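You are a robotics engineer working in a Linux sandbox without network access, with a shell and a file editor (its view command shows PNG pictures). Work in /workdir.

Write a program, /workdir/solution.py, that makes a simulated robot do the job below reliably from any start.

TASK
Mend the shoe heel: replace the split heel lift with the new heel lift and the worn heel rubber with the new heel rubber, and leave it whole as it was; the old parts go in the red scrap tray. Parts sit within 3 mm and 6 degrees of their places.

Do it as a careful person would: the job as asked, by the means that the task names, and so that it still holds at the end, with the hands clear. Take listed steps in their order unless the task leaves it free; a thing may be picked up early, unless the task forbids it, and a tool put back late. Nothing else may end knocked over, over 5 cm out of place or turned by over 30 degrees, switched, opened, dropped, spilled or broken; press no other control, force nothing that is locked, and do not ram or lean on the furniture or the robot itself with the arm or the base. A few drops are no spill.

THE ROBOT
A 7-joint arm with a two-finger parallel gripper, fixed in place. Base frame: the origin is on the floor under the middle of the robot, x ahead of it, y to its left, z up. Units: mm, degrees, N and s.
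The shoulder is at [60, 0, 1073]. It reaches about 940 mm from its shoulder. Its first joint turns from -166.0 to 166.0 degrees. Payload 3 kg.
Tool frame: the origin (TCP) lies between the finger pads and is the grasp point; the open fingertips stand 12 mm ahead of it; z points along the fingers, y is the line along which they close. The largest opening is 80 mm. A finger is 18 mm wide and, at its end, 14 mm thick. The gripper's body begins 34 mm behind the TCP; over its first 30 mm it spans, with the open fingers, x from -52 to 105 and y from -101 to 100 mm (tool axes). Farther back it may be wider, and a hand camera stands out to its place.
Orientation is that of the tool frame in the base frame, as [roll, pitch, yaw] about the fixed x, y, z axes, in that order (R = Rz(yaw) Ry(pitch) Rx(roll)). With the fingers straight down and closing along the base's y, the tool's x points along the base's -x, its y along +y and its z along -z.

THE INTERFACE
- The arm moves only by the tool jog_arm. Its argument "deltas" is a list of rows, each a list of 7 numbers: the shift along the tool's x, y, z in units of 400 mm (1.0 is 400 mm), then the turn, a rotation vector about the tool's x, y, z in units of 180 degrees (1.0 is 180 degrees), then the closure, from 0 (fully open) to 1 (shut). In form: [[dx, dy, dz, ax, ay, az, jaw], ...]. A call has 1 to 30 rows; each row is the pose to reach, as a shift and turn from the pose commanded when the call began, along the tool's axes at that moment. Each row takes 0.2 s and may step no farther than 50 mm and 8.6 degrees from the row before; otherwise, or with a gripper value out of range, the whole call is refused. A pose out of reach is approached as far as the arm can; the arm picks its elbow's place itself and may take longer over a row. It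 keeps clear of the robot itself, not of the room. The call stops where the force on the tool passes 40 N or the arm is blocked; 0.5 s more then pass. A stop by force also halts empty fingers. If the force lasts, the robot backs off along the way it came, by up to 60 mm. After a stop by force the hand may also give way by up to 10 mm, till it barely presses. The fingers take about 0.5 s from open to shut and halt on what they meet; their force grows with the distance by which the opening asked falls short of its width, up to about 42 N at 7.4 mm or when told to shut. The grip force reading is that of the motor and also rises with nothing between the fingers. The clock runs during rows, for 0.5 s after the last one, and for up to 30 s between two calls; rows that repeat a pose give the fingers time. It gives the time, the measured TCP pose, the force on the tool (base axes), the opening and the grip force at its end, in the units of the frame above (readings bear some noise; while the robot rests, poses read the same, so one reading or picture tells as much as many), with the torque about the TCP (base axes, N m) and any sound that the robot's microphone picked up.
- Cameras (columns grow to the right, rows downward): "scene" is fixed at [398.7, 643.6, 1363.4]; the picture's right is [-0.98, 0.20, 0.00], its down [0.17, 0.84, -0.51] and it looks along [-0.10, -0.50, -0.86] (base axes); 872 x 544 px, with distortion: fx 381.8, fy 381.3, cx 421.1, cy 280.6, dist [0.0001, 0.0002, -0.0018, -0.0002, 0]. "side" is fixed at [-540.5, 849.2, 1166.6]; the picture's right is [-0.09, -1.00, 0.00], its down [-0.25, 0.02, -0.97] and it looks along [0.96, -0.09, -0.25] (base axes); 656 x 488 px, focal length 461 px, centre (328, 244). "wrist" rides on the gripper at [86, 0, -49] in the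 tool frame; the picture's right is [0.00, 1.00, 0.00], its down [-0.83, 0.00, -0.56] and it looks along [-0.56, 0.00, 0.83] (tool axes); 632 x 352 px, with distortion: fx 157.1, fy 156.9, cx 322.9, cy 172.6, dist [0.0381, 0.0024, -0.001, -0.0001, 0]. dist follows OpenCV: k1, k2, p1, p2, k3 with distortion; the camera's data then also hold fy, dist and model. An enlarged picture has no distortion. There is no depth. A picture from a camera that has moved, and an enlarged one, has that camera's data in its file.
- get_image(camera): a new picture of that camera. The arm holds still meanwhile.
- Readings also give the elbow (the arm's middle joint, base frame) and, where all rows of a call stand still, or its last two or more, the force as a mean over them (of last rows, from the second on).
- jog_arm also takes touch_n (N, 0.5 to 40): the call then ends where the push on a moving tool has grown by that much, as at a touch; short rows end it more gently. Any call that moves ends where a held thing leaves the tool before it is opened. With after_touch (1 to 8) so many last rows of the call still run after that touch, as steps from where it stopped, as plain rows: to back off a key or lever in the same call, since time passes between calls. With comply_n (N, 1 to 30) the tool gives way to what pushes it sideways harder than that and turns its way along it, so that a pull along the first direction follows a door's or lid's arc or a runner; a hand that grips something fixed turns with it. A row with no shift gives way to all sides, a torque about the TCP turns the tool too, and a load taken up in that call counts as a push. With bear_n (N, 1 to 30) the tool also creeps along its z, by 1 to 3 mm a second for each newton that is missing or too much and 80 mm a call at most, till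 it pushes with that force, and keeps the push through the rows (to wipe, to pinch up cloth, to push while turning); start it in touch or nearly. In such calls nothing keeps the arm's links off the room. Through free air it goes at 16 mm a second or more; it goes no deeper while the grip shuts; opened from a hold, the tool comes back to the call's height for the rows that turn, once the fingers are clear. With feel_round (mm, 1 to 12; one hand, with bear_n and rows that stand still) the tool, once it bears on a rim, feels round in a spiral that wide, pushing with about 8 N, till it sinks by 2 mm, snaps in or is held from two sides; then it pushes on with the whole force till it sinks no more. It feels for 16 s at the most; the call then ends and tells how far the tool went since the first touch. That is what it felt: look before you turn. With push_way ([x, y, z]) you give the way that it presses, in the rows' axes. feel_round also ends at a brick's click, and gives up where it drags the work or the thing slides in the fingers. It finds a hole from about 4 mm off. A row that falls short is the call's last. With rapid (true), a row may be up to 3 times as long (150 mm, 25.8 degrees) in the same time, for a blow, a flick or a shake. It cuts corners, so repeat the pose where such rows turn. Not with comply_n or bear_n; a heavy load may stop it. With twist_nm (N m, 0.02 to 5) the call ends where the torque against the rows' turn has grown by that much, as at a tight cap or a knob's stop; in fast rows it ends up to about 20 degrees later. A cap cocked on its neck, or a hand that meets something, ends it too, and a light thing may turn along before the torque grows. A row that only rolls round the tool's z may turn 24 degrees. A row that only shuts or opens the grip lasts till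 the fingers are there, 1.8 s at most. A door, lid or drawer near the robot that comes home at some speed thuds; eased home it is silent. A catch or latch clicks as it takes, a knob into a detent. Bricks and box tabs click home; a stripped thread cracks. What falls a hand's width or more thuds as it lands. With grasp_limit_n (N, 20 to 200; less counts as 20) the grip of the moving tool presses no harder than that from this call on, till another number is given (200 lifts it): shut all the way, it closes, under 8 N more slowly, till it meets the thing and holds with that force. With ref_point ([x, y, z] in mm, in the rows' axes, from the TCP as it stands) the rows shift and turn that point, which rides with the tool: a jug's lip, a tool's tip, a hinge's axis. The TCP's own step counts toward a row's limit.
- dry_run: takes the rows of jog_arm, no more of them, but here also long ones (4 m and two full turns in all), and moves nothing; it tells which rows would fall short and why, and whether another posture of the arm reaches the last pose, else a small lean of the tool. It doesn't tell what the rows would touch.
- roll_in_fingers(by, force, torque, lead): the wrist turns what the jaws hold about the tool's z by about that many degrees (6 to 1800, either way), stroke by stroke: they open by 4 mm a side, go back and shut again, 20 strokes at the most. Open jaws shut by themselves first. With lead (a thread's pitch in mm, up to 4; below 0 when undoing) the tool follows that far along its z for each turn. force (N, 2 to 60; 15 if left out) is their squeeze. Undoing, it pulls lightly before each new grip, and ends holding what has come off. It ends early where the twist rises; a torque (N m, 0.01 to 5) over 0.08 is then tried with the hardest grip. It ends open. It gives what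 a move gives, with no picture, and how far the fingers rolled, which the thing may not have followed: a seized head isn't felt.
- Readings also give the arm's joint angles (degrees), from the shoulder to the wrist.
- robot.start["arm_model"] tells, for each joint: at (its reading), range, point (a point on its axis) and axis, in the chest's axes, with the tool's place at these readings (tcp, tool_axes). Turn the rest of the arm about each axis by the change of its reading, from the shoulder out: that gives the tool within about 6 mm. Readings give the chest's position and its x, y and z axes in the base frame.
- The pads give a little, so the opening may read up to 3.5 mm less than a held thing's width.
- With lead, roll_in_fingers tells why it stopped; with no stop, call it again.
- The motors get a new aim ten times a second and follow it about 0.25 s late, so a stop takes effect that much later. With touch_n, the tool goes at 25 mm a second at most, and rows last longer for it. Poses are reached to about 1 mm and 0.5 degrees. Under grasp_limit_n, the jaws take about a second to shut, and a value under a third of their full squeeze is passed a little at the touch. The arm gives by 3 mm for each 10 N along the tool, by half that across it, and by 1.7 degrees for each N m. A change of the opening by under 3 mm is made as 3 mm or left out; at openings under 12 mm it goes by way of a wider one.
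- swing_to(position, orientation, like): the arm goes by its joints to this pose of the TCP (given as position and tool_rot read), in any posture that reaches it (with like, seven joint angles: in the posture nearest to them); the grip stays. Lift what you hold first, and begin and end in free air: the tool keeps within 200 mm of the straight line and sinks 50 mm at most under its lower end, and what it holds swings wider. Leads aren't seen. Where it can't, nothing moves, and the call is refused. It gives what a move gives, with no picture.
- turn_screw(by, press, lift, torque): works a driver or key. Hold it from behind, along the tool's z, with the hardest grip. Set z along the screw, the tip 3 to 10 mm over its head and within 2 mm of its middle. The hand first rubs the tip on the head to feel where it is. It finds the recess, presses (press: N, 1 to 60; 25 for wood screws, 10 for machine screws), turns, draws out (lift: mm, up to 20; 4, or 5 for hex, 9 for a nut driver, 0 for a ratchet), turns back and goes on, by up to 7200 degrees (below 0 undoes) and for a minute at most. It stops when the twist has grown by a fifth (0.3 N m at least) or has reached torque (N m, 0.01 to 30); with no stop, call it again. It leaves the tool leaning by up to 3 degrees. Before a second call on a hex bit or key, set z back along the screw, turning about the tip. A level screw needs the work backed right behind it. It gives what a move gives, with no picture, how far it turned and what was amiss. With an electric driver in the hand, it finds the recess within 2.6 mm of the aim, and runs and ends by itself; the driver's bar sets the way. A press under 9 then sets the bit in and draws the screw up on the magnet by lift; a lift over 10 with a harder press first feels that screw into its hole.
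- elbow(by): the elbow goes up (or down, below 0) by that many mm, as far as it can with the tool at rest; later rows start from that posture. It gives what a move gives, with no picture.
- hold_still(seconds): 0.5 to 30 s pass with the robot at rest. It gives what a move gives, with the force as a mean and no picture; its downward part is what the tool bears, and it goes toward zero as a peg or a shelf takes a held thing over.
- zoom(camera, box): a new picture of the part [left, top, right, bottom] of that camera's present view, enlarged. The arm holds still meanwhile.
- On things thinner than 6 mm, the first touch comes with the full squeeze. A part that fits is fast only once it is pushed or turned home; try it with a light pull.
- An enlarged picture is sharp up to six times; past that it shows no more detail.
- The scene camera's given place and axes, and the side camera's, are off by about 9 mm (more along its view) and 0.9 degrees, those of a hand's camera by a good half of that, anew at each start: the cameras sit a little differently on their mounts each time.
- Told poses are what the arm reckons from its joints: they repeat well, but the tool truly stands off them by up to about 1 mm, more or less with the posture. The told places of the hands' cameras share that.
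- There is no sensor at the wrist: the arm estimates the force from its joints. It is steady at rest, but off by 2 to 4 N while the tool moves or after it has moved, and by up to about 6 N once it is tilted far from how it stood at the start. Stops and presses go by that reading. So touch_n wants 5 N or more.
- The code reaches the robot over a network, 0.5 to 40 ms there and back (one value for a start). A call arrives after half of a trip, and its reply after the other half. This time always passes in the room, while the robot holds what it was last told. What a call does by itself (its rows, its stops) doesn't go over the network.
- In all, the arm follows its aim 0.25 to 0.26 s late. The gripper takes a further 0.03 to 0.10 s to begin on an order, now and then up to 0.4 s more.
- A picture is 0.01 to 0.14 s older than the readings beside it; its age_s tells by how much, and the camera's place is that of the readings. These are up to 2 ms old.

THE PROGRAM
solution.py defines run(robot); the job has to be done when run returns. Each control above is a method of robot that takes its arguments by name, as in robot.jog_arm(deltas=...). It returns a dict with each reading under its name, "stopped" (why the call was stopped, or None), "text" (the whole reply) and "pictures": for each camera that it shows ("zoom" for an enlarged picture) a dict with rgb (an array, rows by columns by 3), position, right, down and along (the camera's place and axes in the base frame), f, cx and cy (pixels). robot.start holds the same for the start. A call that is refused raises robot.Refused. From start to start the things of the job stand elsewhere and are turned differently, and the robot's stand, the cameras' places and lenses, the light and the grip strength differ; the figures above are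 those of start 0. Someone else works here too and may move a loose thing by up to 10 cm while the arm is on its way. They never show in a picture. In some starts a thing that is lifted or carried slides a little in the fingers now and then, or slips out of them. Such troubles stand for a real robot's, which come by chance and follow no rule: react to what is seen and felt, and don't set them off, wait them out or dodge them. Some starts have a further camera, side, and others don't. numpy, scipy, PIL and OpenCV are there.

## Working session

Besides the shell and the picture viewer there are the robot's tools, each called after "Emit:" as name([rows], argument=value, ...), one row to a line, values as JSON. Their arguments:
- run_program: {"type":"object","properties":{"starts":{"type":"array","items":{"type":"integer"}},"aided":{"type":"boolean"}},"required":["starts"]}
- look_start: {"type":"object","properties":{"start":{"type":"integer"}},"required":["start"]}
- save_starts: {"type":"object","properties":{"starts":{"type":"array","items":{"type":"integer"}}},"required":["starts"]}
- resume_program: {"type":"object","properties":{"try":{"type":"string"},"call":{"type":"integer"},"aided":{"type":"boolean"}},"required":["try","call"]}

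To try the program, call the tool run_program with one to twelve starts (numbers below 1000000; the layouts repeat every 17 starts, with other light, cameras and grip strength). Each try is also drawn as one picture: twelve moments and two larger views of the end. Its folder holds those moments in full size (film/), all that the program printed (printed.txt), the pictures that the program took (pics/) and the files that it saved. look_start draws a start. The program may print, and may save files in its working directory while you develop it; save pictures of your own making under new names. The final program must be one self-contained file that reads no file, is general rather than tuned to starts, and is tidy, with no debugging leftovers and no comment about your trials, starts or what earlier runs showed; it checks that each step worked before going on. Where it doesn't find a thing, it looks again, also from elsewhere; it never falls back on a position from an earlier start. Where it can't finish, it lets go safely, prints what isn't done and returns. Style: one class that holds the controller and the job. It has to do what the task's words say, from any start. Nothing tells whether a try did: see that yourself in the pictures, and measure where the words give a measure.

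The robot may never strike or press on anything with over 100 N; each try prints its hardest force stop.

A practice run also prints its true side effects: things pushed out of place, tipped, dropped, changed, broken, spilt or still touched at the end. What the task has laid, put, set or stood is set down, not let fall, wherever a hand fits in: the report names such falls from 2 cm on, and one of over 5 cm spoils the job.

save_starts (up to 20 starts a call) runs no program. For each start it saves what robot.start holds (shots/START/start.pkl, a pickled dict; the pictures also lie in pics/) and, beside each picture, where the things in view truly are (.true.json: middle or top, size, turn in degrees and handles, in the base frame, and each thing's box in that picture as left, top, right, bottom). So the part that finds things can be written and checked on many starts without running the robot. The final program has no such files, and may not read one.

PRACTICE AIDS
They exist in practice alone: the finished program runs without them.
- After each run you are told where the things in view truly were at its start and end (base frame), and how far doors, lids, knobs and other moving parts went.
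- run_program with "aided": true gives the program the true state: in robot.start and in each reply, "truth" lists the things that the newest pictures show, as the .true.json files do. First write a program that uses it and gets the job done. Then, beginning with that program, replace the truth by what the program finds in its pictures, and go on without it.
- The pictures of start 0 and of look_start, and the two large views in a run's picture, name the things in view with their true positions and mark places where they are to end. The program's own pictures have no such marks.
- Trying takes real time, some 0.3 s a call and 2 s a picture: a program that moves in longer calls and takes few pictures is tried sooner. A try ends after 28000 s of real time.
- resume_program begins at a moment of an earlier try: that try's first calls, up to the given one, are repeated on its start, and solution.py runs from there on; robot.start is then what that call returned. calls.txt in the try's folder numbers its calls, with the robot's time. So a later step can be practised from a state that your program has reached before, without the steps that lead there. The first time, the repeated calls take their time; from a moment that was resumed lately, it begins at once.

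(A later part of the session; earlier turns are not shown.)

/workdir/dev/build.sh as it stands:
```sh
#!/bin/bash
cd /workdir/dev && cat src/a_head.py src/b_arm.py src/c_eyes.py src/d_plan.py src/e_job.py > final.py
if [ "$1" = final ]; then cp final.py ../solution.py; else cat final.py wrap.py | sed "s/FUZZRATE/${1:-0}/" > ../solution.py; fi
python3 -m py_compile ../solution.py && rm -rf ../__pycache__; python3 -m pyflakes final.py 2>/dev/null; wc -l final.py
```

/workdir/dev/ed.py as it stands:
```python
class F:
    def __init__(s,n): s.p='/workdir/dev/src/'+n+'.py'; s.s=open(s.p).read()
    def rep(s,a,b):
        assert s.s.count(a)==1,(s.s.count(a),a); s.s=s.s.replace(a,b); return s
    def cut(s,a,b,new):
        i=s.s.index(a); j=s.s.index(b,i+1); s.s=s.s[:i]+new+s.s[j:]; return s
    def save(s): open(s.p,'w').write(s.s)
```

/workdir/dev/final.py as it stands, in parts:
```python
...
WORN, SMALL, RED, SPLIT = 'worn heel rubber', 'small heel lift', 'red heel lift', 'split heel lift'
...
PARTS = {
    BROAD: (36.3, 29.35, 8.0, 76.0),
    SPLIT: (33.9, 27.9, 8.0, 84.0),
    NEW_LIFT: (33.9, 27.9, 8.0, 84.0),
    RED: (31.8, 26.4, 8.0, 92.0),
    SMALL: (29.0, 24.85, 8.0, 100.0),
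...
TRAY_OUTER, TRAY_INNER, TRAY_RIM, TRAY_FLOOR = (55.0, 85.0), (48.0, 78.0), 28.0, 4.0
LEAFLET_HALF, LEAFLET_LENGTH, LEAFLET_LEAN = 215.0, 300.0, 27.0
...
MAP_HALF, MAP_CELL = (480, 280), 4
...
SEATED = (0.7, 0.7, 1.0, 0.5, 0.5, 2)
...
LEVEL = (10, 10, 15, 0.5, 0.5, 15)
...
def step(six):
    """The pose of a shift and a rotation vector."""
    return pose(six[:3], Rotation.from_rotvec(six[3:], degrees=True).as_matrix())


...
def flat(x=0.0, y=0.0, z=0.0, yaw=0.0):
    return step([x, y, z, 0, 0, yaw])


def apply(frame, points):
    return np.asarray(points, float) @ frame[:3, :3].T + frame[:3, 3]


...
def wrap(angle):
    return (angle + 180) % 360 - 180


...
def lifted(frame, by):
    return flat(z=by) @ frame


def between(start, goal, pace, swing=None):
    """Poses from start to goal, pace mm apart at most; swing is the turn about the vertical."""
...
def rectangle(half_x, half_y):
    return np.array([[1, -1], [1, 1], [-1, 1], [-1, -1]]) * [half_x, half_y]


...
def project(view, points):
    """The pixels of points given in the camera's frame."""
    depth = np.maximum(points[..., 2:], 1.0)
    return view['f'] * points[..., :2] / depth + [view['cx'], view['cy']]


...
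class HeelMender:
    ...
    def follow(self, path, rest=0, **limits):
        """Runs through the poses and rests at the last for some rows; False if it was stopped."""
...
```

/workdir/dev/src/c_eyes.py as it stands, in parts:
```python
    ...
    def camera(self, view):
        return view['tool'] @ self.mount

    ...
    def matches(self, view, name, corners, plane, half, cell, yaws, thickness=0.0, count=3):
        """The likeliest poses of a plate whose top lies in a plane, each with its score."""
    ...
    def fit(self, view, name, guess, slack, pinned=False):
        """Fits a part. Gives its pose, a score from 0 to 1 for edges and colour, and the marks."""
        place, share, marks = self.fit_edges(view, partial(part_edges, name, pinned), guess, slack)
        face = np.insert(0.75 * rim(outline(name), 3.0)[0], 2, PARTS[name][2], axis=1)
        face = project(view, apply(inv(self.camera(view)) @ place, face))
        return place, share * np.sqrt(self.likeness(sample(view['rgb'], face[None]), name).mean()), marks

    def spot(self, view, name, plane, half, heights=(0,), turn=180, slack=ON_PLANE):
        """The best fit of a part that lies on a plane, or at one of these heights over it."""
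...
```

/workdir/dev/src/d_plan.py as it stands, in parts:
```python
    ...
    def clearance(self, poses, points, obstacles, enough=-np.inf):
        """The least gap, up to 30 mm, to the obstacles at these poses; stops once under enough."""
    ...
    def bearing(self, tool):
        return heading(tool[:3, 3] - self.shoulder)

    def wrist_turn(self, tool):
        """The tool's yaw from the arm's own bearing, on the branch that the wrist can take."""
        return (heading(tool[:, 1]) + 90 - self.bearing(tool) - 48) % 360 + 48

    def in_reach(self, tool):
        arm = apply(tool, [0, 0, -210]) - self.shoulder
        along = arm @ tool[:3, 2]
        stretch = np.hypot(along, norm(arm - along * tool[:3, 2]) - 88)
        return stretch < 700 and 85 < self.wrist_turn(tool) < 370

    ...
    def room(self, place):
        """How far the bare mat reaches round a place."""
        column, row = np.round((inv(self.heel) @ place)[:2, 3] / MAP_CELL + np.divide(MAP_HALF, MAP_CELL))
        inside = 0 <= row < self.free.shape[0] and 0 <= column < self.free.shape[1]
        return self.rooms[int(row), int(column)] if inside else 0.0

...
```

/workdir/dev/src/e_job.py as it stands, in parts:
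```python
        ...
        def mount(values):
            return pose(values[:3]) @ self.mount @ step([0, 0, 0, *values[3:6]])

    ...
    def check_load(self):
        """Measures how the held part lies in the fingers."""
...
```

```bash
cd /workdir/dev && cp -r src src_before_tidy && awk 'length > 100 {print FILENAME": "FNR": "length": "$0}' src/*.py
```

```text
src/a_head.py: 35: 103: HAND = ((-24, 24, -102, 102, -64, -34), (-32, 32, -102, 102, -104, -64), (-52, -24, -22, 22, -88, -38),
src/a_head.py: 141: 109:     return (np.hypot(np.maximum(across, 0), np.maximum(up, 0)) + np.minimum(np.maximum(across, up), 0)).min()
src/a_head.py: 204: 103:     edges = np.vstack([np.c_[points, top, tangents][upper], np.c_[points, 0 * top, tangents][wall > 0],
src/a_head.py: 264: 109:     count, labels, stats, centres = cv2.connectedComponentsWithStats((colour[..., 0] > 0.9).astype(np.uint8))
src/a_head.py: 268: 102:         ring = colour[cv2.dilate(mask, np.ones((int(np.sqrt(area) * 0.6) + 5,) * 2, np.uint8)) > mask]
src/a_head.py: 273: 103:                         'round': np.median(ring[ring[:, 0] <= np.percentile(ring[:, 0], 35)], axis=0)})
src/a_head.py: 285: 108:     return misfit, (first['eye'] + ranges[0] * first['ray'] + second['eye'] + ranges[1] * second['ray']) / 2
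src/a_head.py: 299: 106:     hull = cv2.convexHull(np.round((np.vstack([corners, corners + drop]) + radius) * 16).astype(np.int32))
src/b_arm.py: 41: 105:         self.missing[name], self.opening = self.tool, min(OPEN, max(self.width, 2 * PARTS[name][1]) + 14)
src/b_arm.py: 45: 102:         """Rows start from the commanded pose, which isn't told: draws its estimate to the reading."""
src/b_arm.py: 58: 102:             if self.move(goal, pace, exact, touch_n=force) or norm((self.tool - before)[:3, 3]) < 1.5:
src/c_eyes.py: 51: 106:         eye, points = apply(inv(self.leaflet), self.camera(view)[:3, 3]), apply(inv(self.leaflet), points)
src/c_eyes.py: 75: 101:         """Fits a model's edges. Gives its pose, the share of them that was found and those marks."""
src/c_eyes.py: 88: 101:                 return ((project(view, apply(base @ step(values), points)) - marks) * normals).sum(1)
src/c_eyes.py: 92: 108:         return guess @ step(values), close.sum() / len(found), (points[close], marks[close], normals[close])
src/c_eyes.py: 99: 105:         return place, share * np.sqrt(self.likeness(sample(view['rgb'], face[None]), name).mean()), marks
src/d_plan.py: 10: 106:             walls = (-x, -inner_x, -y, y), (inner_x, x, -y, y), (-x, x, -y, -inner_y), (-x, x, inner_y, y)
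src/d_plan.py: 18: 103:         return [(inv(frame), box, apply(frame, skin([box], 1e3))[:, 2].max()) for frame, box in things]
src/d_plan.py: 22: 102:         fingers = [(-9, 9, *sorted((side * opening / 2, side * (opening / 2 + thickness))), low, high)
src/d_plan.py: 26: 101:             clouds.append(apply(self.load, np.insert(rim(outline(self.held), 4.0)[0], 2, 0, axis=1)))
src/d_plan.py: 61: 111:         swing = self.wrist_turn(goal) - self.wrist_turn(start) + wrap(self.bearing(goal) - self.bearing(start))
src/d_plan.py: 68: 114:                 return between(start, first, 20.0) + between(first, last, 35.0, swing) + between(last, goal, 20.0)
src/d_plan.py: 72: 101:         """A clear pose from which the hand camera looks almost straight down on a place, or None."""
src/d_plan.py: 74: 102:         for back, rise, yaw in itertools.product((55, 10, 100), (0, 40, 80), (0, -45, -90, 45, -135)):
src/d_plan.py: 75: 103:             over = flat(*place[:2, 3], self.heel[2, 3] + height + rise, heading(self.heel[:, 0]) + yaw)
src/d_plan.py: 84: 101:         stances = [(skew, 0) for skew in (0, 6, -6, 12, -12, 18, -18)] + [(0, 12), (6, 12), (-6, 12)]
src/d_plan.py: 93: 102:             middle = flat(ahead, (sides.min() + sides.max()) / 2, FINGERTIP * cosine + 9 * sine + 1.2)
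src/d_plan.py: 95: 105:             ways.append((cost, place @ turn @ middle @ downward(0, lean), min(OPEN, np.ptp(sides) + 18)))
src/d_plan.py: 126: 108:             if self.room(end) > 15 and self.clearance([k @ place for k in path], edge, obstacles, -2) >= -2:
src/d_plan.py: 128: 105:                 slides.append((0.3 * (far - norm((end - self.heel)[:2, 3])) - self.room(end), path, end))
src/d_plan.py: 133: 107:                         and self.clearance([k @ tool for k in path], points, obstacles, margin) >= margin):
src/d_plan.py: 142: 106:         column, row = np.round((inv(self.heel) @ place)[:2, 3] / MAP_CELL + np.divide(MAP_HALF, MAP_CELL))
src/d_plan.py: 168: 101:             others = [norm((self.heel @ flat(x, y) - place)[:2, 3]) for place in self.lying.values()]
src/d_plan.py: 171: 102:                 spots += [(cost + 0.1 * abs(yaw), x, y, yaw) for yaw in (0, -45, -90, -135, -180, 45)]
src/d_plan.py: 180: 104:         """A place in the tray for the held part, as far as may be from the middle or the other part."""
src/d_plan.py: 185: 103:                        key=lambda spot: 0.3 * abs(spot[0]) + 0.02 * abs(spot[2]) - abs(spot[1] - shun))
src/d_plan.py: 196: 106:         return name in self.lying and (abs((inv(self.tray) @ self.lying[name])[:2, 3]) < TRAY_INNER).all()
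src/e_job.py: 4: 101:         """A rough point on the bench, under the red tray, and a hand camera's view that shows it."""
src/e_job.py: 17: 101:             misfit, point, patch = min(pairs, key=lambda pair: pair[0], default=(np.inf, None, None))
src/e_job.py: 29: 104:         count, labels = cv2.connectedComponents(cv2.morphologyEx(mat, cv2.MORPH_CLOSE, np.ones((3, 3))))
src/e_job.py: 48: 106:             place, score, _ = self.spot(view, WORN, over @ flat(z=seat), (190, 330), heights, slack=LEVEL)
src/e_job.py: 51: 103:             self.travel(pose([*place[:2, 3], middle[2] + 290], over[:3, :3]) @ flat(-20) @ downward(0))
src/e_job.py: 60: 101:         """Finds the hand camera's true mount and the heel's place from several views and a touch."""
src/e_job.py: 63: 106:         for yaw, back, height in ((-90, 0, 190), (-45, 40, 175), (0, 0, 165), (45, 0, 170), (0, 45, 165)):
src/e_job.py: 68: 104:                 place, score, marks = self.spot(view, WORN, seen, (35, 35), range(-24, 25, 6), 0, LEVEL)
src/e_job.py: 80: 107:                 ((project(view, apply(inv(view['tool'] @ mount(values)) @ worn @ step(values[6:]), points))
src/e_job.py: 85: 104:             values = solve(misses, values, [15, 15, 15, 0.5, 0.5, 0.5, 30, 30, 30, 0.1, 0.1, 10], scale)
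src/e_job.py: 111: 103:         """Looks over the bench from three places for the leaflet, the tray, the parts and bare mat."""
src/e_job.py: 117: 102:         away = self.heel @ flat(yaw=180 * ((self.heel[:3, 3] - self.shoulder) @ self.heel[:3, 1] < 0))
src/e_job.py: 118: 107:         score, strip = max((self.matches(view, 'leaflet', rectangle(LEAFLET_HALF, 10), away @ flat(0, 140),
src/e_job.py: 119: 108:                                          (250, 90), 2.0, np.arange(-20, 21), count=1)[0] for view in views),
src/e_job.py: 145: 107:         top = self.matches(view, 'tray', shape, rim_plane, half, 4.0, np.arange(-90, 90, 5), count=1)[0][1]
src/e_job.py: 146: 106:         score, top = self.matches(view, 'tray', shape, top, (20, 20), 1.2, np.arange(-6, 6.1), 20.0, 1)[0]
src/e_job.py: 152: 106:         place, score, _ = max((self.spot(view, name, near, half, heights, slack=slack) for view in views),
src/e_job.py: 169: 101:         spots = [self.heel @ flat(x, y) for x, y in ((-110, -50), (-40, 70), (60, -100), (-250, -30),
src/e_job.py: 212: 101:         """Which of these parts the view shows on top and in its seat, and its pose; or two Nones."""
src/e_job.py: 213: 106:         fits = [(name, *self.fit(view, name, self.heel @ flat(x, y, PARTS[name][3]), SEATED, pinned=True))
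src/e_job.py: 430: 108:             self.follow([self.aim], rest=4, bear_n=12, feel_round=2.5, push_way=(-self.aim[2, :3]).tolist())
src/e_job.py: 440: 101:         """Puts a part on the heel, unless it is there already, and sees that it sits in its seat."""
src/e_job.py: 483: 104:         """Does a step, starting it afresh from free air when it goes wrong; False if it never works."""
```

```bash
cd /workdir/dev && cat > e30.py <<'EOF'
from ed import F
(F('a_head')
 .rep("""    return (np.hypot(np.maximum(across, 0), np.maximum(up, 0)) + np.minimum(np.maximum(across, up), 0)).min()
""", """    outside = np.hypot(np.maximum(across, 0), np.maximum(up, 0))
    return (outside + np.minimum(np.maximum(across, up), 0)).min()
""")
 .rep("""    count, labels, stats, centres = cv2.connectedComponentsWithStats((colour[..., 0] > 0.9).astype(np.uint8))
""", """    red = (colour[..., 0] > 0.9).astype(np.uint8)
    count, labels, stats, centres = cv2.connectedComponentsWithStats(red)
""")
 .rep("""    return misfit, (first['eye'] + ranges[0] * first['ray'] + second['eye'] + ranges[1] * second['ray']) / 2
""", """    ends = first['eye'] + ranges[0] * first['ray'], second['eye'] + ranges[1] * second['ray']
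    return misfit, np.mean(ends, axis=0)
""")
 .rep("""    hull = cv2.convexHull(np.round((np.vstack([corners, corners + drop]) + radius) * 16).astype(np.int32))
""", """    both = np.vstack([corners, corners + drop]) + radius
    hull = cv2.convexHull(np.round(both * 16).astype(np.int32))
""").save())
(F('c_eyes')
 .rep("""        eye, points = apply(inv(self.leaflet), self.camera(view)[:3, 3]), apply(inv(self.leaflet), points)
""", """        into = inv(self.leaflet)
        eye, points = apply(into, self.camera(view)[:3, 3]), apply(into, points)
""")
 .rep("""        return guess @ step(values), close.sum() / len(found), (points[close], marks[close], normals[close])
""", """        share = close.sum() / len(found)
        return guess @ step(values), share, (points[close], marks[close], normals[close])
""").save())
(F('d_plan')
 .rep("""            walls = (-x, -inner_x, -y, y), (inner_x, x, -y, y), (-x, x, -y, -inner_y), (-x, x, inner_y, y)
""", """            walls = ((-x, -inner_x, -y, y), (inner_x, x, -y, y),
                     (-x, x, -y, -inner_y), (-x, x, inner_y, y))
""")
 .rep("""        swing = self.wrist_turn(goal) - self.wrist_turn(start) + wrap(self.bearing(goal) - self.bearing(start))
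""", """        \"\"\"Poses along a clear way between two poses, with a turn that the wrist can make.\"\"\"
        swing = self.wrist_turn(goal) - self.wrist_turn(start)
        swing += wrap(self.bearing(goal) - self.bearing(start))
""")
 .rep("""                return between(start, first, 20.0) + between(first, last, 35.0, swing) + between(last, goal, 20.0)
""", """                return (between(start, first, 20.0) + between(first, last, 35.0, swing)
                        + between(last, goal, 20.0))
""")
 .rep("""            if self.room(end) > 15 and self.clearance([k @ place for k in path], edge, obstacles, -2) >= -2:
""", """            passed = [k @ place for k in path]
            if self.room(end) > 15 and self.clearance(passed, edge, obstacles, -2) >= -2:
""")
 .rep("""                if (self.in_reach(path[-1] @ tool)
                        and self.clearance([k @ tool for k in path], points, obstacles, margin) >= margin):
                    plans.append((tool, path[-1] @ tool))
""", """                way = [k @ tool for k in path]
                if self.in_reach(way[-1]) and self.clearance(way, points, obstacles, margin) >= margin:
                    plans.append((tool, way[-1]))
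""")
 .rep("""        column, row = np.round((inv(self.heel) @ place)[:2, 3] / MAP_CELL + np.divide(MAP_HALF, MAP_CELL))
""", """        column, row = np.round(((inv(self.heel) @ place)[:2, 3] + MAP_HALF) / MAP_CELL)
""")
 .rep("""        return name in self.lying and (abs((inv(self.tray) @ self.lying[name])[:2, 3]) < TRAY_INNER).all()
""", """        if name not in self.lying:
            return False
        return (abs((inv(self.tray) @ self.lying[name])[:2, 3]) < TRAY_INNER).all()
""")
 .rep("""        tool, obstacles = self.heel @ flat(z=PARTS[self.held][3]) @ inv(self.load), self.obstacles()
""", """        tool = self.heel @ flat(z=PARTS[self.held][3] + 1.2) @ inv(self.load)
        obstacles = self.obstacles()
""").save())
(F('e_job')
 .rep("""            place, score, _ = self.spot(view, WORN, over @ flat(z=seat), (190, 330), heights, slack=LEVEL)
""", """            place, score, _ = self.spot(view, WORN, lifted(over, seat), (190, 330), heights, slack=LEVEL)
""")
 .rep("""        seen = worn
        for yaw, back, height in ((-90, 0, 190), (-45, 40, 175), (0, 0, 165), (45, 0, 170), (0, 45, 165)):
""", """        stances = (-90, 0, 190), (-45, 40, 175), (0, 0, 165), (45, 0, 170), (0, 45, 165)
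        seen = worn
        for yaw, back, height in stances:
""")
 .rep("""            return np.concatenate([
                ((project(view, apply(inv(view['tool'] @ mount(values)) @ worn @ step(values[6:]), points))
                  - marks) * normals).sum(1) for view, (points, marks, normals) in sightings])
""", """            errors = []
            for view, (points, marks, normals) in sightings:
                ahead = inv(view['tool'] @ mount(values)) @ worn @ step(values[6:])
                errors.append(((project(view, apply(ahead, points)) - marks) * normals).sum(1))
            return np.concatenate(errors)
""")
 .rep("""        score, strip = max((self.matches(view, 'leaflet', rectangle(LEAFLET_HALF, 10), away @ flat(0, 140),
                                         (250, 90), 2.0, np.arange(-20, 21), count=1)[0] for view in views),
                           key=lambda match: match[0])
""", """        strips = [self.matches(view, 'leaflet', rectangle(LEAFLET_HALF, 10), away @ flat(0, 140),
                               (250, 90), 2.0, np.arange(-20, 21))[0] for view in views]
        score, strip = max(strips, key=lambda match: match[0])
""")
 .rep("""        top = self.matches(view, 'tray', shape, rim_plane, half, 4.0, np.arange(-90, 90, 5), count=1)[0][1]
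        score, top = self.matches(view, 'tray', shape, top, (20, 20), 1.2, np.arange(-6, 6.1), 20.0, 1)[0]
""", """        _, top = self.matches(view, 'tray', shape, rim_plane, half, 4.0, np.arange(-90, 90, 5))[0]
        score, top = self.matches(view, 'tray', shape, top, (20, 20), 1.2, np.arange(-6, 7), 20.0)[0]
""")
 .rep("""        place, score, _ = max((self.spot(view, name, near, half, heights, slack=slack) for view in views),
                              key=lambda fit: fit[1])
""", """        fits = [self.spot(view, name, near, half, heights, slack=slack) for view in views]
        place, score, _ = max(fits, key=lambda fit: fit[1])
""")
 .rep("""        fits = [(name, *self.fit(view, name, self.heel @ flat(x, y, PARTS[name][3]), SEATED, pinned=True))
                for name in names for x, y in ((0, 0), (1, 0), (-1, 0), (0, 0.7), (0, -0.7))]
""", """        guesses = [(name, self.heel @ flat(x, y, PARTS[name][3]))
                   for name in names for x, y in ((0, 0), (1, 0), (-1, 0), (0, 0.7), (0, -0.7))]
        fits = [(name, *self.fit(view, name, guess, SEATED, pinned=True)) for name, guess in guesses]
""")
 .rep("""        if height() > seat + 2.2:
            self.follow([self.aim], rest=4, bear_n=12, feel_round=2.5, push_way=(-self.aim[2, :3]).tolist())
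""", """        if height() > seat + 2.2:
            self.check_load()
        if height() > seat + 2.2:
            down = (-self.aim[2, :3]).tolist()
            self.follow([self.aim], rest=4, bear_n=12, feel_round=2.5, push_way=down)
""").save())
(F('c_eyes')
 .rep("def matches(self, view, name, corners, plane, half, cell, yaws, thickness=0.0, count=3):\n        \"\"\"The likeliest poses", "def matches(self, view, name, corners, plane, half, cell, yaws, thickness=0.0):\n        \"\"\"The three likeliest poses")
 .rep("for _ in range(count):\n            row, column", "for _ in range(3):\n            row, column").save())
EOF
python3 e30.py && grep -n "count" src/c_eyes.py src/e_job.py; ./build.sh 0 && awk 'length > 105 {print FILENAME": "FNR": "length": "$0}' src/*.py
```

```text
src/e_job.py:29:        count, labels = cv2.connectedComponents(cv2.morphologyEx(mat, cv2.MORPH_CLOSE, np.ones((3, 3))))
src/e_job.py:31:        sizes = np.bincount(labels[close], minlength=count)
1270 final.py
```

Emit:
run_program(starts=[102,103,104,105,106,107,108,109,110])

```text
start 102: the program ran to its end; ended at 286 s after 172 calls; force stops 0; side effects: none; picture: runs/016_start102/film.png
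truly, at the start (base frame, mm): broad heel lift middle [411.0, 640.0, 820.0], turned -45.0 degrees; new heel lift middle [196.0, 694.0, 744.0], turned 51.0 degrees; red heel lift middle [413.0, 638.0, 836.0], turned -45.0 degrees; small heel lift middle [414.0, 637.0, 844.0], turned -45.0 degrees; new heel rubber middle [299.0, 648.0, 744.0], turned -159.0 degrees; split heel lift middle [412.0, 639.0, 828.0], turned -45.0 degrees; worn heel rubber middle [414.0, 636.0, 853.0], turned -45.0 degrees; red scrap tray top [607.0, 394.0, 744.0], turned -45.0 degrees; red scrap tray middle [607.0, 394.0, 754.0], turned -45.0 degrees
truly, at the end (base frame, mm): broad heel lift middle [411.0, 640.0, 820.0], turned -45.0 degrees; new heel lift middle [412.0, 639.0, 828.0], turned -45.0 degrees; red heel lift middle [246.0, 812.0, 744.0], turned -91.0 degrees; small heel lift middle [346.0, 546.0, 744.0], turned -135.0 degrees; new heel rubber middle [299.0, 648.0, 744.0], turned -159.0 degrees; split heel lift middle [625.0, 422.0, 748.0], turned 0.0 degrees; worn heel rubber middle [580.0, 370.0, 748.0], turned 0.0 degrees; red scrap tray top [607.0, 394.0, 744.0], turned -45.0 degrees; heel leaflet middle [542.0, 805.0, 873.0], turned -38.0 degrees; red scrap tray middle [607.0, 394.0, 754.0], turned -45.0 degrees
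Trouble: the red heel lift is not in the fingers.
Trouble: no pose to look from.
Trouble: no pose to look from.
Trouble: no pose to look from.
Trouble: no pose to look from.
Trouble: no pose to look from.
Not done: put back the red heel lift; put back the small heel lift; put on the new heel rubber; press the rubber home; check the worn heel rubber; check the split heel lift; check the new heel rubber

start 103: the program ran to its end; ended at 361 s after 229 calls; force stops 0; side effects: none; picture: runs/016_start103/film.png
truly, at the start (base frame, mm): broad heel lift middle [411.0, 569.0, 820.0], turned -45.0 degrees; new heel lift middle [328.0, 661.0, 744.0], turned -66.0 degrees; red heel lift middle [413.0, 567.0, 836.0], turned -45.0 degrees; small heel lift middle [413.0, 567.0, 844.0], turned -45.0 degrees; new heel rubber middle [319.0, 538.0, 744.0], turned 171.0 degrees; split heel lift middle [412.0, 568.0, 828.0], turned -45.0 degrees; worn heel rubber middle [414.0, 566.0, 853.0], turned -45.0 degrees; red scrap tray top [607.0, 324.0, 744.0], turned -45.0 degrees
truly, at the end (base frame, mm): broad heel lift middle [411.0, 569.0, 820.0], turned -45.0 degrees; new heel lift middle [412.0, 568.0, 828.0], turned -45.0 degrees; red heel lift middle [413.0, 568.0, 836.0], turned -45.0 degrees; small heel lift middle [414.0, 567.0, 844.0], turned -45.0 degrees; new heel rubber middle [414.0, 566.0, 853.0], turned -45.0 degrees; split heel lift middle [627.0, 350.0, 748.0], turned 0.0 degrees; worn heel rubber middle [582.0, 302.0, 748.0], turned -90.0 degrees; red scrap tray top [607.0, 324.0, 744.0], turned -45.0 degrees; heel leaflet middle [526.0, 743.0, 873.0], turned -43.0 degrees; red scrap tray middle [607.0, 324.0, 754.0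], turned -45.0 degrees
The heel is mended and the old parts are in the tray.

start 104: the program ran to its end; ended at 382 s after 233 calls; force stops 0; side effects: none; picture: runs/016_start104/film.png
truly, at the start (base frame, mm): broad heel lift middle [411.0, 498.0, 820.0], turned -45.0 degrees; new heel lift middle [273.0, 462.0, 744.0], turned 104.0 degrees; red heel lift middle [413.0, 497.0, 836.0], turned -45.0 degrees; small heel lift middle [413.0, 496.0, 844.0], turned -45.0 degrees; new heel rubber middle [330.0, 533.0, 744.0], turned -74.0 degrees; split heel lift middle [412.0, 498.0, 828.0], turned -45.0 degrees; worn heel rubber middle [414.0, 495.0, 853.0], turned -45.0 degrees; red scrap tray top [607.0, 253.0, 744.0], turned -45.0 degrees
truly, at the end (base frame, mm): broad heel lift middle [411.0, 499.0, 820.0], turned -45.0 degrees; new heel lift middle [412.0, 498.0, 828.0], turned -45.0 degrees; red heel lift middle [413.0, 497.0, 836.0], turned -44.0 degrees; small heel lift middle [414.0, 496.0, 844.0], turned -45.0 degrees; new heel rubber middle [414.0, 495.0, 853.0], turned -45.0 degrees; split heel lift middle [633.0, 277.0, 748.0], turned -1.0 degrees; worn heel rubber middle [584.0, 234.0, 748.0], turned -89.0 degrees; red scrap tray top [607.0, 255.0, 744.0], turned -45.0 degrees; heel leaflet middle [615.0, 571.0, 873.0], turned -42.0 degrees; red scrap tray middle [607.0, 255.0, 754.0], turned -45.0 degrees
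The heel is mended and the old parts are in the tray.

start 105: the program ran to its end; ended at 401 s after 245 calls; force stops 1, the hardest at 40 N; side effects: none; picture: runs/016_start105/film.png
truly, at the start (base frame, mm): broad heel lift middle [340.0, 498.0, 820.0], turned -45.0 degrees; new heel lift middle [337.0, 378.0, 744.0], turned -87.0 degrees; red heel lift middle [342.0, 497.0, 836.0], turned -45.0 degrees; small heel lift middle [343.0, 496.0, 844.0], turned -45.0 degrees; new heel rubber middle [235.0, 555.0, 744.0], turned 85.0 degrees; split heel lift middle [341.0, 498.0, 828.0], turned -45.0 degrees; worn heel rubber middle [344.0, 495.0, 853.0], turned -45.0 degrees; red scrap tray top [536.0, 253.0, 744.0], turned -45.0 degrees
truly, at the end (base frame, mm): broad heel lift middle [340.0, 498.0, 820.0], turned -45.0 degrees; new heel lift middle [341.0, 497.0, 828.0], turned -45.0 degrees; red heel lift middle [342.0, 497.0, 836.0], turned -44.0 degrees; small heel lift middle [343.0, 496.0, 844.0], turned -45.0 degrees; new heel rubber middle [344.0, 495.0, 853.0], turned -45.0 degrees; split heel lift middle [555.0, 277.0, 748.0], turned 2.0 degrees; worn heel rubber middle [510.0, 232.0, 748.0], turned -89.0 degrees; heel leaflet middle [500.0, 657.0, 873.0], turned -44.0 degrees; red scrap tray middle [536.0, 253.0, 754.0], turned -45.0 degrees
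The heel is mended and the old parts are in the tray.

start 106: the program ran to its end; ended at 310 s after 188 calls; force stops 0; side effects: none; picture: runs/016_start106/film.png
truly, at the start (base frame, mm): broad heel lift middle [375.0, 534.0, 820.0], turned -45.0 degrees; new heel lift middle [224.0, 547.0, 744.0], turned -49.0 degrees; red heel lift middle [377.0, 532.0, 836.0], turned -45.0 degrees; small heel lift middle [378.0, 531.0, 844.0], turned -45.0 degrees; new heel rubber middle [315.0, 610.0, 744.0], turned -109.0 degrees; split heel lift middle [376.0, 533.0, 828.0], turned -45.0 degrees; worn heel rubber middle [379.0, 530.0, 853.0], turned -45.0 degrees; red scrap tray top [571.0, 288.0, 744.0], turned -45.0 degrees
truly, at the end (base frame, mm): broad heel lift middle [375.0, 534.0, 820.0], turned -44.0 degrees; new heel lift middle [430.0, 585.0, 744.0], turned -43.0 degrees; red heel lift middle [105.0, 663.0, 744.0], turned -45.0 degrees; small heel lift middle [212.0, 662.0, 744.0], turned -45.0 degrees; new heel rubber middle [315.0, 610.0, 744.0], turned -109.0 degrees; split heel lift middle [590.0, 316.0, 748.0], turned 0.0 degrees; worn heel rubber middle [545.0, 268.0, 748.0], turned -90.0 degrees; heel leaflet middle [505.0, 685.0, 873.0], turned -42.0 degrees; red scrap tray middle [571.0, 289.0, 754.0], turned -45.0 degrees
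Trouble: the red heel lift is not in the fingers.
Trouble: the new heel lift is not in the fingers.
Trouble: the hand cannot get at the new heel lift.
Trouble: the hand cannot get at the new heel lift.
Trouble: the hand cannot get at the new heel lift.
Trouble: the hand cannot get at the new heel lift.
Trouble: the hand cannot get at the new heel lift.
Not done: put on the new heel lift; lay out the new heel rubber; put back the red heel lift; put back the small heel lift; put on the new heel rubber; press the rubber home; check the worn heel rubber; check the split heel lift; check the new heel rubber

start 107: the program ran to its end; ended at 465 s after 275 calls; force stops 0; side effects: none; picture: runs/016_start107/film.png
truly, at the start (base frame, mm): broad heel lift middle [305.0, 605.0, 820.0], turned -45.0 degrees; new heel lift middle [268.0, 744.0, 744.0], turned 108.0 degrees; red heel lift middle [306.0, 603.0, 836.0], turned -45.0 degrees; small heel lift middle [307.0, 602.0, 844.0], turned -45.0 degrees; new heel rubber middle [350.0, 662.0, 744.0], turned 80.0 degrees; split heel lift middle [306.0, 604.0, 828.0], turned -45.0 degrees; worn heel rubber middle [308.0, 601.0, 853.0], turned -45.0 degrees; red scrap tray top [501.0, 359.0, 744.0], turned -45.0 degrees
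truly, at the end (base frame, mm): broad heel lift middle [305.0, 605.0, 820.0], turned -45.0 degrees; new heel lift middle [306.0, 604.0, 828.0], turned -45.0 degrees; red heel lift middle [307.0, 603.0, 836.0], turned -45.0 degrees; small heel lift middle [308.0, 602.0, 844.0], turned -45.0 degrees; new heel rubber middle [308.0, 601.0, 853.0], turned -45.0 degrees; split heel lift middle [517.0, 385.0, 748.0], turned 0.0 degrees; worn heel rubber middle [475.0, 336.0, 748.0], turned -90.0 degrees; red scrap tray top [498.0, 360.0, 744.0], turned -45.0 degrees; heel leaflet middle [489.0, 744.0, 873.0], turned -45.0 degrees; red scrap tray middle [498.0, 360.0, 754.0], turned -45.0 degrees
Trouble: the new heel lift has shifted in the fingers.
The heel is mended and the old parts are in the tray.

start 108: the program ran to its end; ended at 406 s after 250 calls; force stops 0; side effects: none; picture: runs/016_start108/film.png
truly, at the start (base frame, mm): broad heel lift middle [340.0, 499.0, 820.0], turned -45.0 degrees; new heel lift middle [236.0, 460.0, 744.0], turned 175.0 degrees; red heel lift middle [342.0, 497.0, 836.0], turned -45.0 degrees; small heel lift middle [343.0, 496.0, 844.0], turned -45.0 degrees; new heel rubber middle [202.0, 676.0, 744.0], turned -164.0 degrees; split heel lift middle [341.0, 498.0, 828.0], turned -45.0 degrees; worn heel rubber middle [344.0, 495.0, 853.0], turned -45.0 degrees; red scrap tray top [536.0, 253.0, 744.0], turned -45.0 degrees; red scrap tray middle [536.0, 253.0, 754.0], turned -45.0 degrees
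truly, at the end (base frame, mm): broad heel lift middle [340.0, 499.0, 820.0], turned -45.0 degrees; new heel lift middle [341.0, 498.0, 828.0], turned -45.0 degrees; red heel lift middle [342.0, 496.0, 836.0], turned -45.0 degrees; small heel lift middle [343.0, 496.0, 844.0], turned -45.0 degrees; new heel rubber middle [344.0, 495.0, 853.0], turned -45.0 degrees; split heel lift middle [555.0, 286.0, 748.0], turned -90.0 degrees; worn heel rubber middle [508.0, 226.0, 748.0], turned 0.0 degrees; red scrap tray top [534.0, 253.0, 744.0], turned -45.0 degrees; heel leaflet middle [543.0, 590.0, 873.0], turned -50.0 degrees; red scrap tray middle [534.0, 253.0, 754.0], turned -45.0 degrees
Trouble: the worn heel rubber is not in the fingers.
Trouble: the split heel lift is not in the fingers.
The heel is mended and the old parts are in the tray.

start 109: the program ran to its end; ended at 390 s after 243 calls; force stops 0; side effects: none; picture: runs/016_start109/film.png
truly, at the start (base frame, mm): broad heel lift middle [411.0, 640.0, 820.0], turned -45.0 degrees; new heel lift middle [144.0, 761.0, 744.0], turned -119.0 degrees; red heel lift middle [413.0, 638.0, 836.0], turned -45.0 degrees; small heel lift middle [413.0, 637.0, 844.0], turned -45.0 degrees; new heel rubber middle [275.0, 678.0, 744.0], turned -94.0 degrees; split heel lift middle [412.0, 639.0, 828.0], turned -45.0 degrees; worn heel rubber middle [414.0, 637.0, 853.0], turned -45.0 degrees; red scrap tray top [607.0, 395.0, 744.0], turned -45.0 degrees; red scrap tray middle [607.0, 395.0, 754.0], turned -45.0 degrees
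truly, at the end (base frame, mm): broad heel lift middle [411.0, 640.0, 820.0], turned -45.0 degrees; new heel lift middle [394.0, 647.0, 852.0], turned -42.0 degrees; red heel lift middle [235.0, 757.0, 744.0], turned -45.0 degrees; small heel lift middle [334.0, 555.0, 744.0], turned -135.0 degrees; new heel rubber middle [275.0, 678.0, 744.0], turned -94.0 degrees; split heel lift middle [625.0, 419.0, 748.0], turned 0.0 degrees; worn heel rubber middle [580.0, 370.0, 748.0], turned 0.0 degrees; red scrap tray top [607.0, 394.0, 744.0], turned -45.0 degrees; red scrap tray middle [607.0, 394.0, 754.0], turned -45.0 degrees; heel leaflet middle [509.0, 795.0, 873.0], turned -46.0 degrees
Trouble: the new heel lift is not in the fingers.
Trouble: the new heel lift is not in sight.
Trouble: the new heel lift is not in sight.
Trouble: the new heel lift is not in sight.
Trouble: the new heel lift is not in sight.
Trouble: the new heel lift is not in sight.
Not done: put on the new heel lift; lay out the new heel rubber; put back the red heel lift; put back the small heel lift; put on the new heel rubber; press the rubber home; check the worn heel rubber; check the split heel lift; check the new heel rubber

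start 110: the program ran to its end; ended at 420 s after 253 calls; force stops 0; side effects: none; picture: runs/016_start110/film.png
truly, at the start (base frame, mm): broad heel lift middle [446.0, 604.0, 820.0], turned -45.0 degrees; new heel lift middle [381.0, 693.0, 744.0], turned -30.0 degrees; red heel lift middle [448.0, 603.0, 836.0], turned -45.0 degrees; small heel lift middle [449.0, 602.0, 844.0], turned -45.0 degrees; new heel rubber middle [271.0, 727.0, 744.0], turned -89.0 degrees; split heel lift middle [447.0, 604.0, 828.0], turned -45.0 degrees; worn heel rubber middle [450.0, 601.0, 853.0], turned -45.0 degrees; red scrap tray top [642.0, 359.0, 744.0], turned -45.0 degrees
truly, at the end (base frame, mm): broad heel lift middle [446.0, 605.0, 820.0], turned -45.0 degrees; new heel lift middle [447.0, 604.0, 828.0], turned -45.0 degrees; red heel lift middle [448.0, 602.0, 836.0], turned -45.0 degrees; small heel lift middle [449.0, 602.0, 844.0], turned -45.0 degrees; new heel rubber middle [450.0, 601.0, 853.0], turned -45.0 degrees; split heel lift middle [616.0, 337.0, 748.0], turned -105.0 degrees; worn heel rubber middle [666.0, 386.0, 748.0], turned -89.0 degrees; red scrap tray top [642.0, 359.0, 744.0], turned -45.0 degrees; heel leaflet middle [603.0, 754.0, 873.0], turned -45.0 degrees; red scrap tray middle [642.0, 359.0, 754.0], turned -45.0 degrees
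Trouble: the new heel rubber is not in the fingers.
The heel is mended and the old parts are in the tray.
```

```bash
cd /workdir/runs && for s in 102; do n=$(grep -n "not in the fingers" 016_start$s/log.txt | head -1 | cut -d: -f1); sed -n "$((n-22)),$((n+45))p" 016_start$s/log.txt | cut -c1-210; done; grep -n "^heel" 016_start102/log.txt; grep -n leaflet 016_start102/log.txt
```

```text
   load [-0.7, -0.1, 0.6, -0.1, 0.6, 0.0]
    #126 t230 n2 (-1.1 0.2 131.6 y-0.0 p0.3 r-0.1) F [-0.2, -0.4, -0.3] w 55.1 g 34.2 
    #127 t231 n2 (-0.7 -0.1 127.8 y-0.0 p0.7 r0.2) F [-0.2, 0.4, -0.4] w 55.1 g 34.2 
    #128 t233 n8 t=10.0 (-1.1 0.0 121.7 y-0.0 p1.0 r-0.2) F [-0.3, -0.6, -0.7] w 55.1 g 34.0 
    #129 t236 n14 t=12.0 (-1.3 -0.0 96.9 y-0.0 p0.6 r-0.4) F [-1.4, -0.3, 2.9] w 55.1 g 33.7 
    #130 t237 n3 (-1.2 -0.0 95.1 y-0.0 p0.6 r-0.4) F [-1.4, 0.5, -0.7] w 69.2 g 0.0 
    #131 t239 n6 (-1.4 -0.2 148.6 y-0.0 p0.5 r-0.4) F [0.0, 1.4, 0.4] w 69.2 g 0.0 
   #132 t240 n4 (-41.8 -0.4 165.1 y-0.0 p0.2 r0.0) F [-0.3, -0.3, -2.2] w 69.2 g 0.1 
 uppermost v29 [broad heel lift new heel lift] -> [new heel lift (0.1 0.3 83.8 y0.1 p-0.0 r-0.1)] 0.1s
MAKE_HANDY new heel rubber
REFIT red heel lift
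 PUT_ON red heel lift
    #134 t242 n3 (-42.5 0.3 165.2 y-0.0 p0.2 r0.0) F [-0.6, -0.4, -1.4] w 69.2 g 0.1 
  fit_edges v30 pin_edges (-0.0 0.0 0.0 y0.0 p0.0 r0.0) -> [(-0.1 -0.1 -0.0 y0.0 p0.0 r0.0) 0.90] 0.0s
  PICK_UP red heel lift
   plan_grasp red heel lift (-150.0 -10.0 0.0 y-45.0 p0.0 r0.0) -> [(-150.5 -9.5 13.2 y-45.0 p0.0 r0.0) 70.80] 0.1s
     #136 t243 n3 (-42.6 0.3 165.4 y-0.0 p0.2 r0.0) F [-0.6, -0.5, -1.5] w 69.2 g 0.0 
     #137 t245 n9 (-150.5 -9.5 83.2 y-44.9 p0.2 r-0.1) F [-1.1, -0.2, -0.7] w 69.2 g 0.1 
   spot v31 red heel lift (-150.0 -10.0 0.0 y-45.0 p0.0 r0.0) -> [(-149.6 -9.8 -0.0 y-44.6 p0.1 r-0.0) 1.00] 0.1s
     #139 t248 n12 t=10.0 (-150.2 -9.4 25.1 y-44.4 p0.2 r-0.1) F [-0.4, -0.7, 1.4] w 69.2 g 0.0 
     #140 t250 n6 t=10.0 (-150.6 -9.5 12.9 y-44.4 p0.2 r-0.1) F [0.2, 0.2, -0.7] w 69.2 g 0.2 
     #141 t251 n3 (-150.5 -9.3 12.9 y-44.4 p0.2 r-0.1) F [0.3, 0.4, -0.7] w 0.0 g 26.6 
   !! the red heel lift is not in the fingers
  !! the red heel lift is not in the fingers
 !! the red heel lift is not in the fingers
BACK_OFF 
   #142 t253 n3 (-150.5 -9.3 12.9 y-44.4 p0.2 r-0.1) F [0.3, 0.3, -0.7] w 67.0 g 0.0 
   #143 t257 n16 (-149.4 -9.7 165.2 y-44.4 p0.2 r-0.1) F [-0.6, 1.0, -0.3] w 67.0 g 0.2 
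   #144 t258 n3 (-149.4 -9.7 165.3 y-44.4 p-0.3 r-0.1) F [1.0, -0.4, 0.2] w 80.0 g 0.0 
REFIT red heel lift
 PUT_ON red heel lift
    #145 t260 n8 (-41.8 -0.1 164.9 y-0.2 p-0.3 r0.1) F [-0.5, -0.6, 0.0] w 80.0 g 0.1 
  fit_edges v32 pin_edges (-0.0 0.0 0.0 y0.0 p0.0 r0.0) -> [(-0.1 0.1 -0.0 y-0.0 p0.0 r-0.0) 0.93] 0.0s
  FIND_PART red heel lift
     #147 t262 n9 (-188.7 -48.5 190.5 y45.0 p-0.1 r0.1) F [0.8, 0.6, -1.3] w 80.0 g 0.0 
   spot v33 red heel lift (-150.5 -9.3 0.0 y0.0 p0.0 r0.0) -> [(-242.3 2.8 -0.0 y-45.5 p0.1 r0.0) 0.67] 1.0s
  PICK_UP red heel lift
   plan_grasp red heel lift (-242.3 2.8 -0.0 y-45.5 p0.1 r0.0) -> None 0.1s
   DRAG_OUT red heel lift
    !! no pose to look from
   !! no pose to look from
  !! no pose to look from
 !! no pose to look from
BACK_OFF 
   #149 t265 n3 (-188.7 -48.5 190.4 y45.0 p-0.1 r0.1) F [0.8, 0.6, -1.5] w 80.0 g 0.0 
   #150 t265 n1 (-189.4 -47.9 199.4 y45.0 p-0.1 r0.1) F [1.3, -0.5, -0.8] w 80.0 g 0.1 
   #151 t266 n3 (-189.3 -47.8 199.6 y45.0 p-0.1 r0.1) F [1.2, -0.6, -0.7] w 80.0 g 0.1 
REFIT red heel lift
 PUT_ON red heel lift
    #152 t269 n9 (-41.6 -0.2 165.5 y-0.1 p0.0 r0.1) F [0.8, -0.1, 0.4] w 80.0 g 0.1 
  fit_edges v34 pin_edges (-0.0 0.0 0.0 y0.0 p0.0 r0.0) -> [(-0.1 -0.1 -0.0 y0.0 p0.0 r0.0) 0.94] 0.0s
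  PICK_UP red heel lift
   plan_grasp red heel lift (-242.3 2.8 -0.0 y-45.5 p0.1 r0.0) -> None 0.1s
   DRAG_OUT red heel lift
    !! no pose to look from
   !! no pose to look from
  !! no pose to look from
 !! no pose to look from
BACK_OFF 
   #154 t270 n3 (-41.8 -0.3 165.4 y-0.1 p0.0 r0.1) F [0.8, -0.2, 0.4] w 80.0 g 0.0 
   #155 t271 n1 (-41.7 -0.4 174.6 y-0.1 p0.0 r0.1) F [1.7, 0.9, -0.3] w 80.0 g 0.0 
   #156 t272 n3 (-41.8 -0.3 174.9 y-0.1 p0.0 r0.1) F [1.7, 0.9, -0.3] w 80.0 g 0.0 
REFIT red heel lift
 PUT_ON red heel lift
    #157 t273 n3 (-42.4 0.2 164.6 y-0.1 p0.0 r0.1) F [0.8, -0.4, -0.6] w 80.0 g 0.1 
  fit_edges v35 pin_edges (-0.0 0.0 0.0 y0.0 p0.0 r0.0) -> [(-0.1 0.1 -0.0 y0.0 p0.0 r0.0) 0.86] 0.0s
  PICK_UP red heel lift
   plan_grasp red heel lift (-242.3 2.8 -0.0 y-45.5 p0.1 r0.0) -> None 0.1s
25:heel [414.56, 635.89, 739.85] -44.9575249523186 mount [1.6, -0.4, -5.8] [0.09, 0.22, -0.02] mat [-0.22, -1.37, 4.2]
30: matches v8 leaflet [[215.0, -10.0], [21 -> [[0.97 (-32.0 124.0 0.0 y8.0 p0.0 r0.0)] [0.95 (-24.0 126.0 0.0 y8.0 p0.0 r0.0)] [0.93 (-40.0 124.0 0.0 y8.0 p0.0 r0.0)]] 0.6s
31: matches v9 leaflet [[215.0, -10.0], [21 -> [[1.00 (-24.0 124.0 0.0 y8.0 p0.0 r0.0)] [0.97 (-16.0 126.0 0.0 y8.0 p0.0 r0.0)] [0.97 (-34.0 124.0 0.0 y8.0 p0.0 r0.0)]] 0.6s
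32: matches v10 leaflet [[215.0, -10.0], [21 -> [[0.95 (-16.0 128.0 0.0 y7.0 p0.0 r0.0)] [0.92 (-24.0 126.0 0.0 y7.0 p0.0 r0.0)] [0.92 (-8.0 128.0 0.0 y7.0 p0.0 r0.0)]] 0.6s
```

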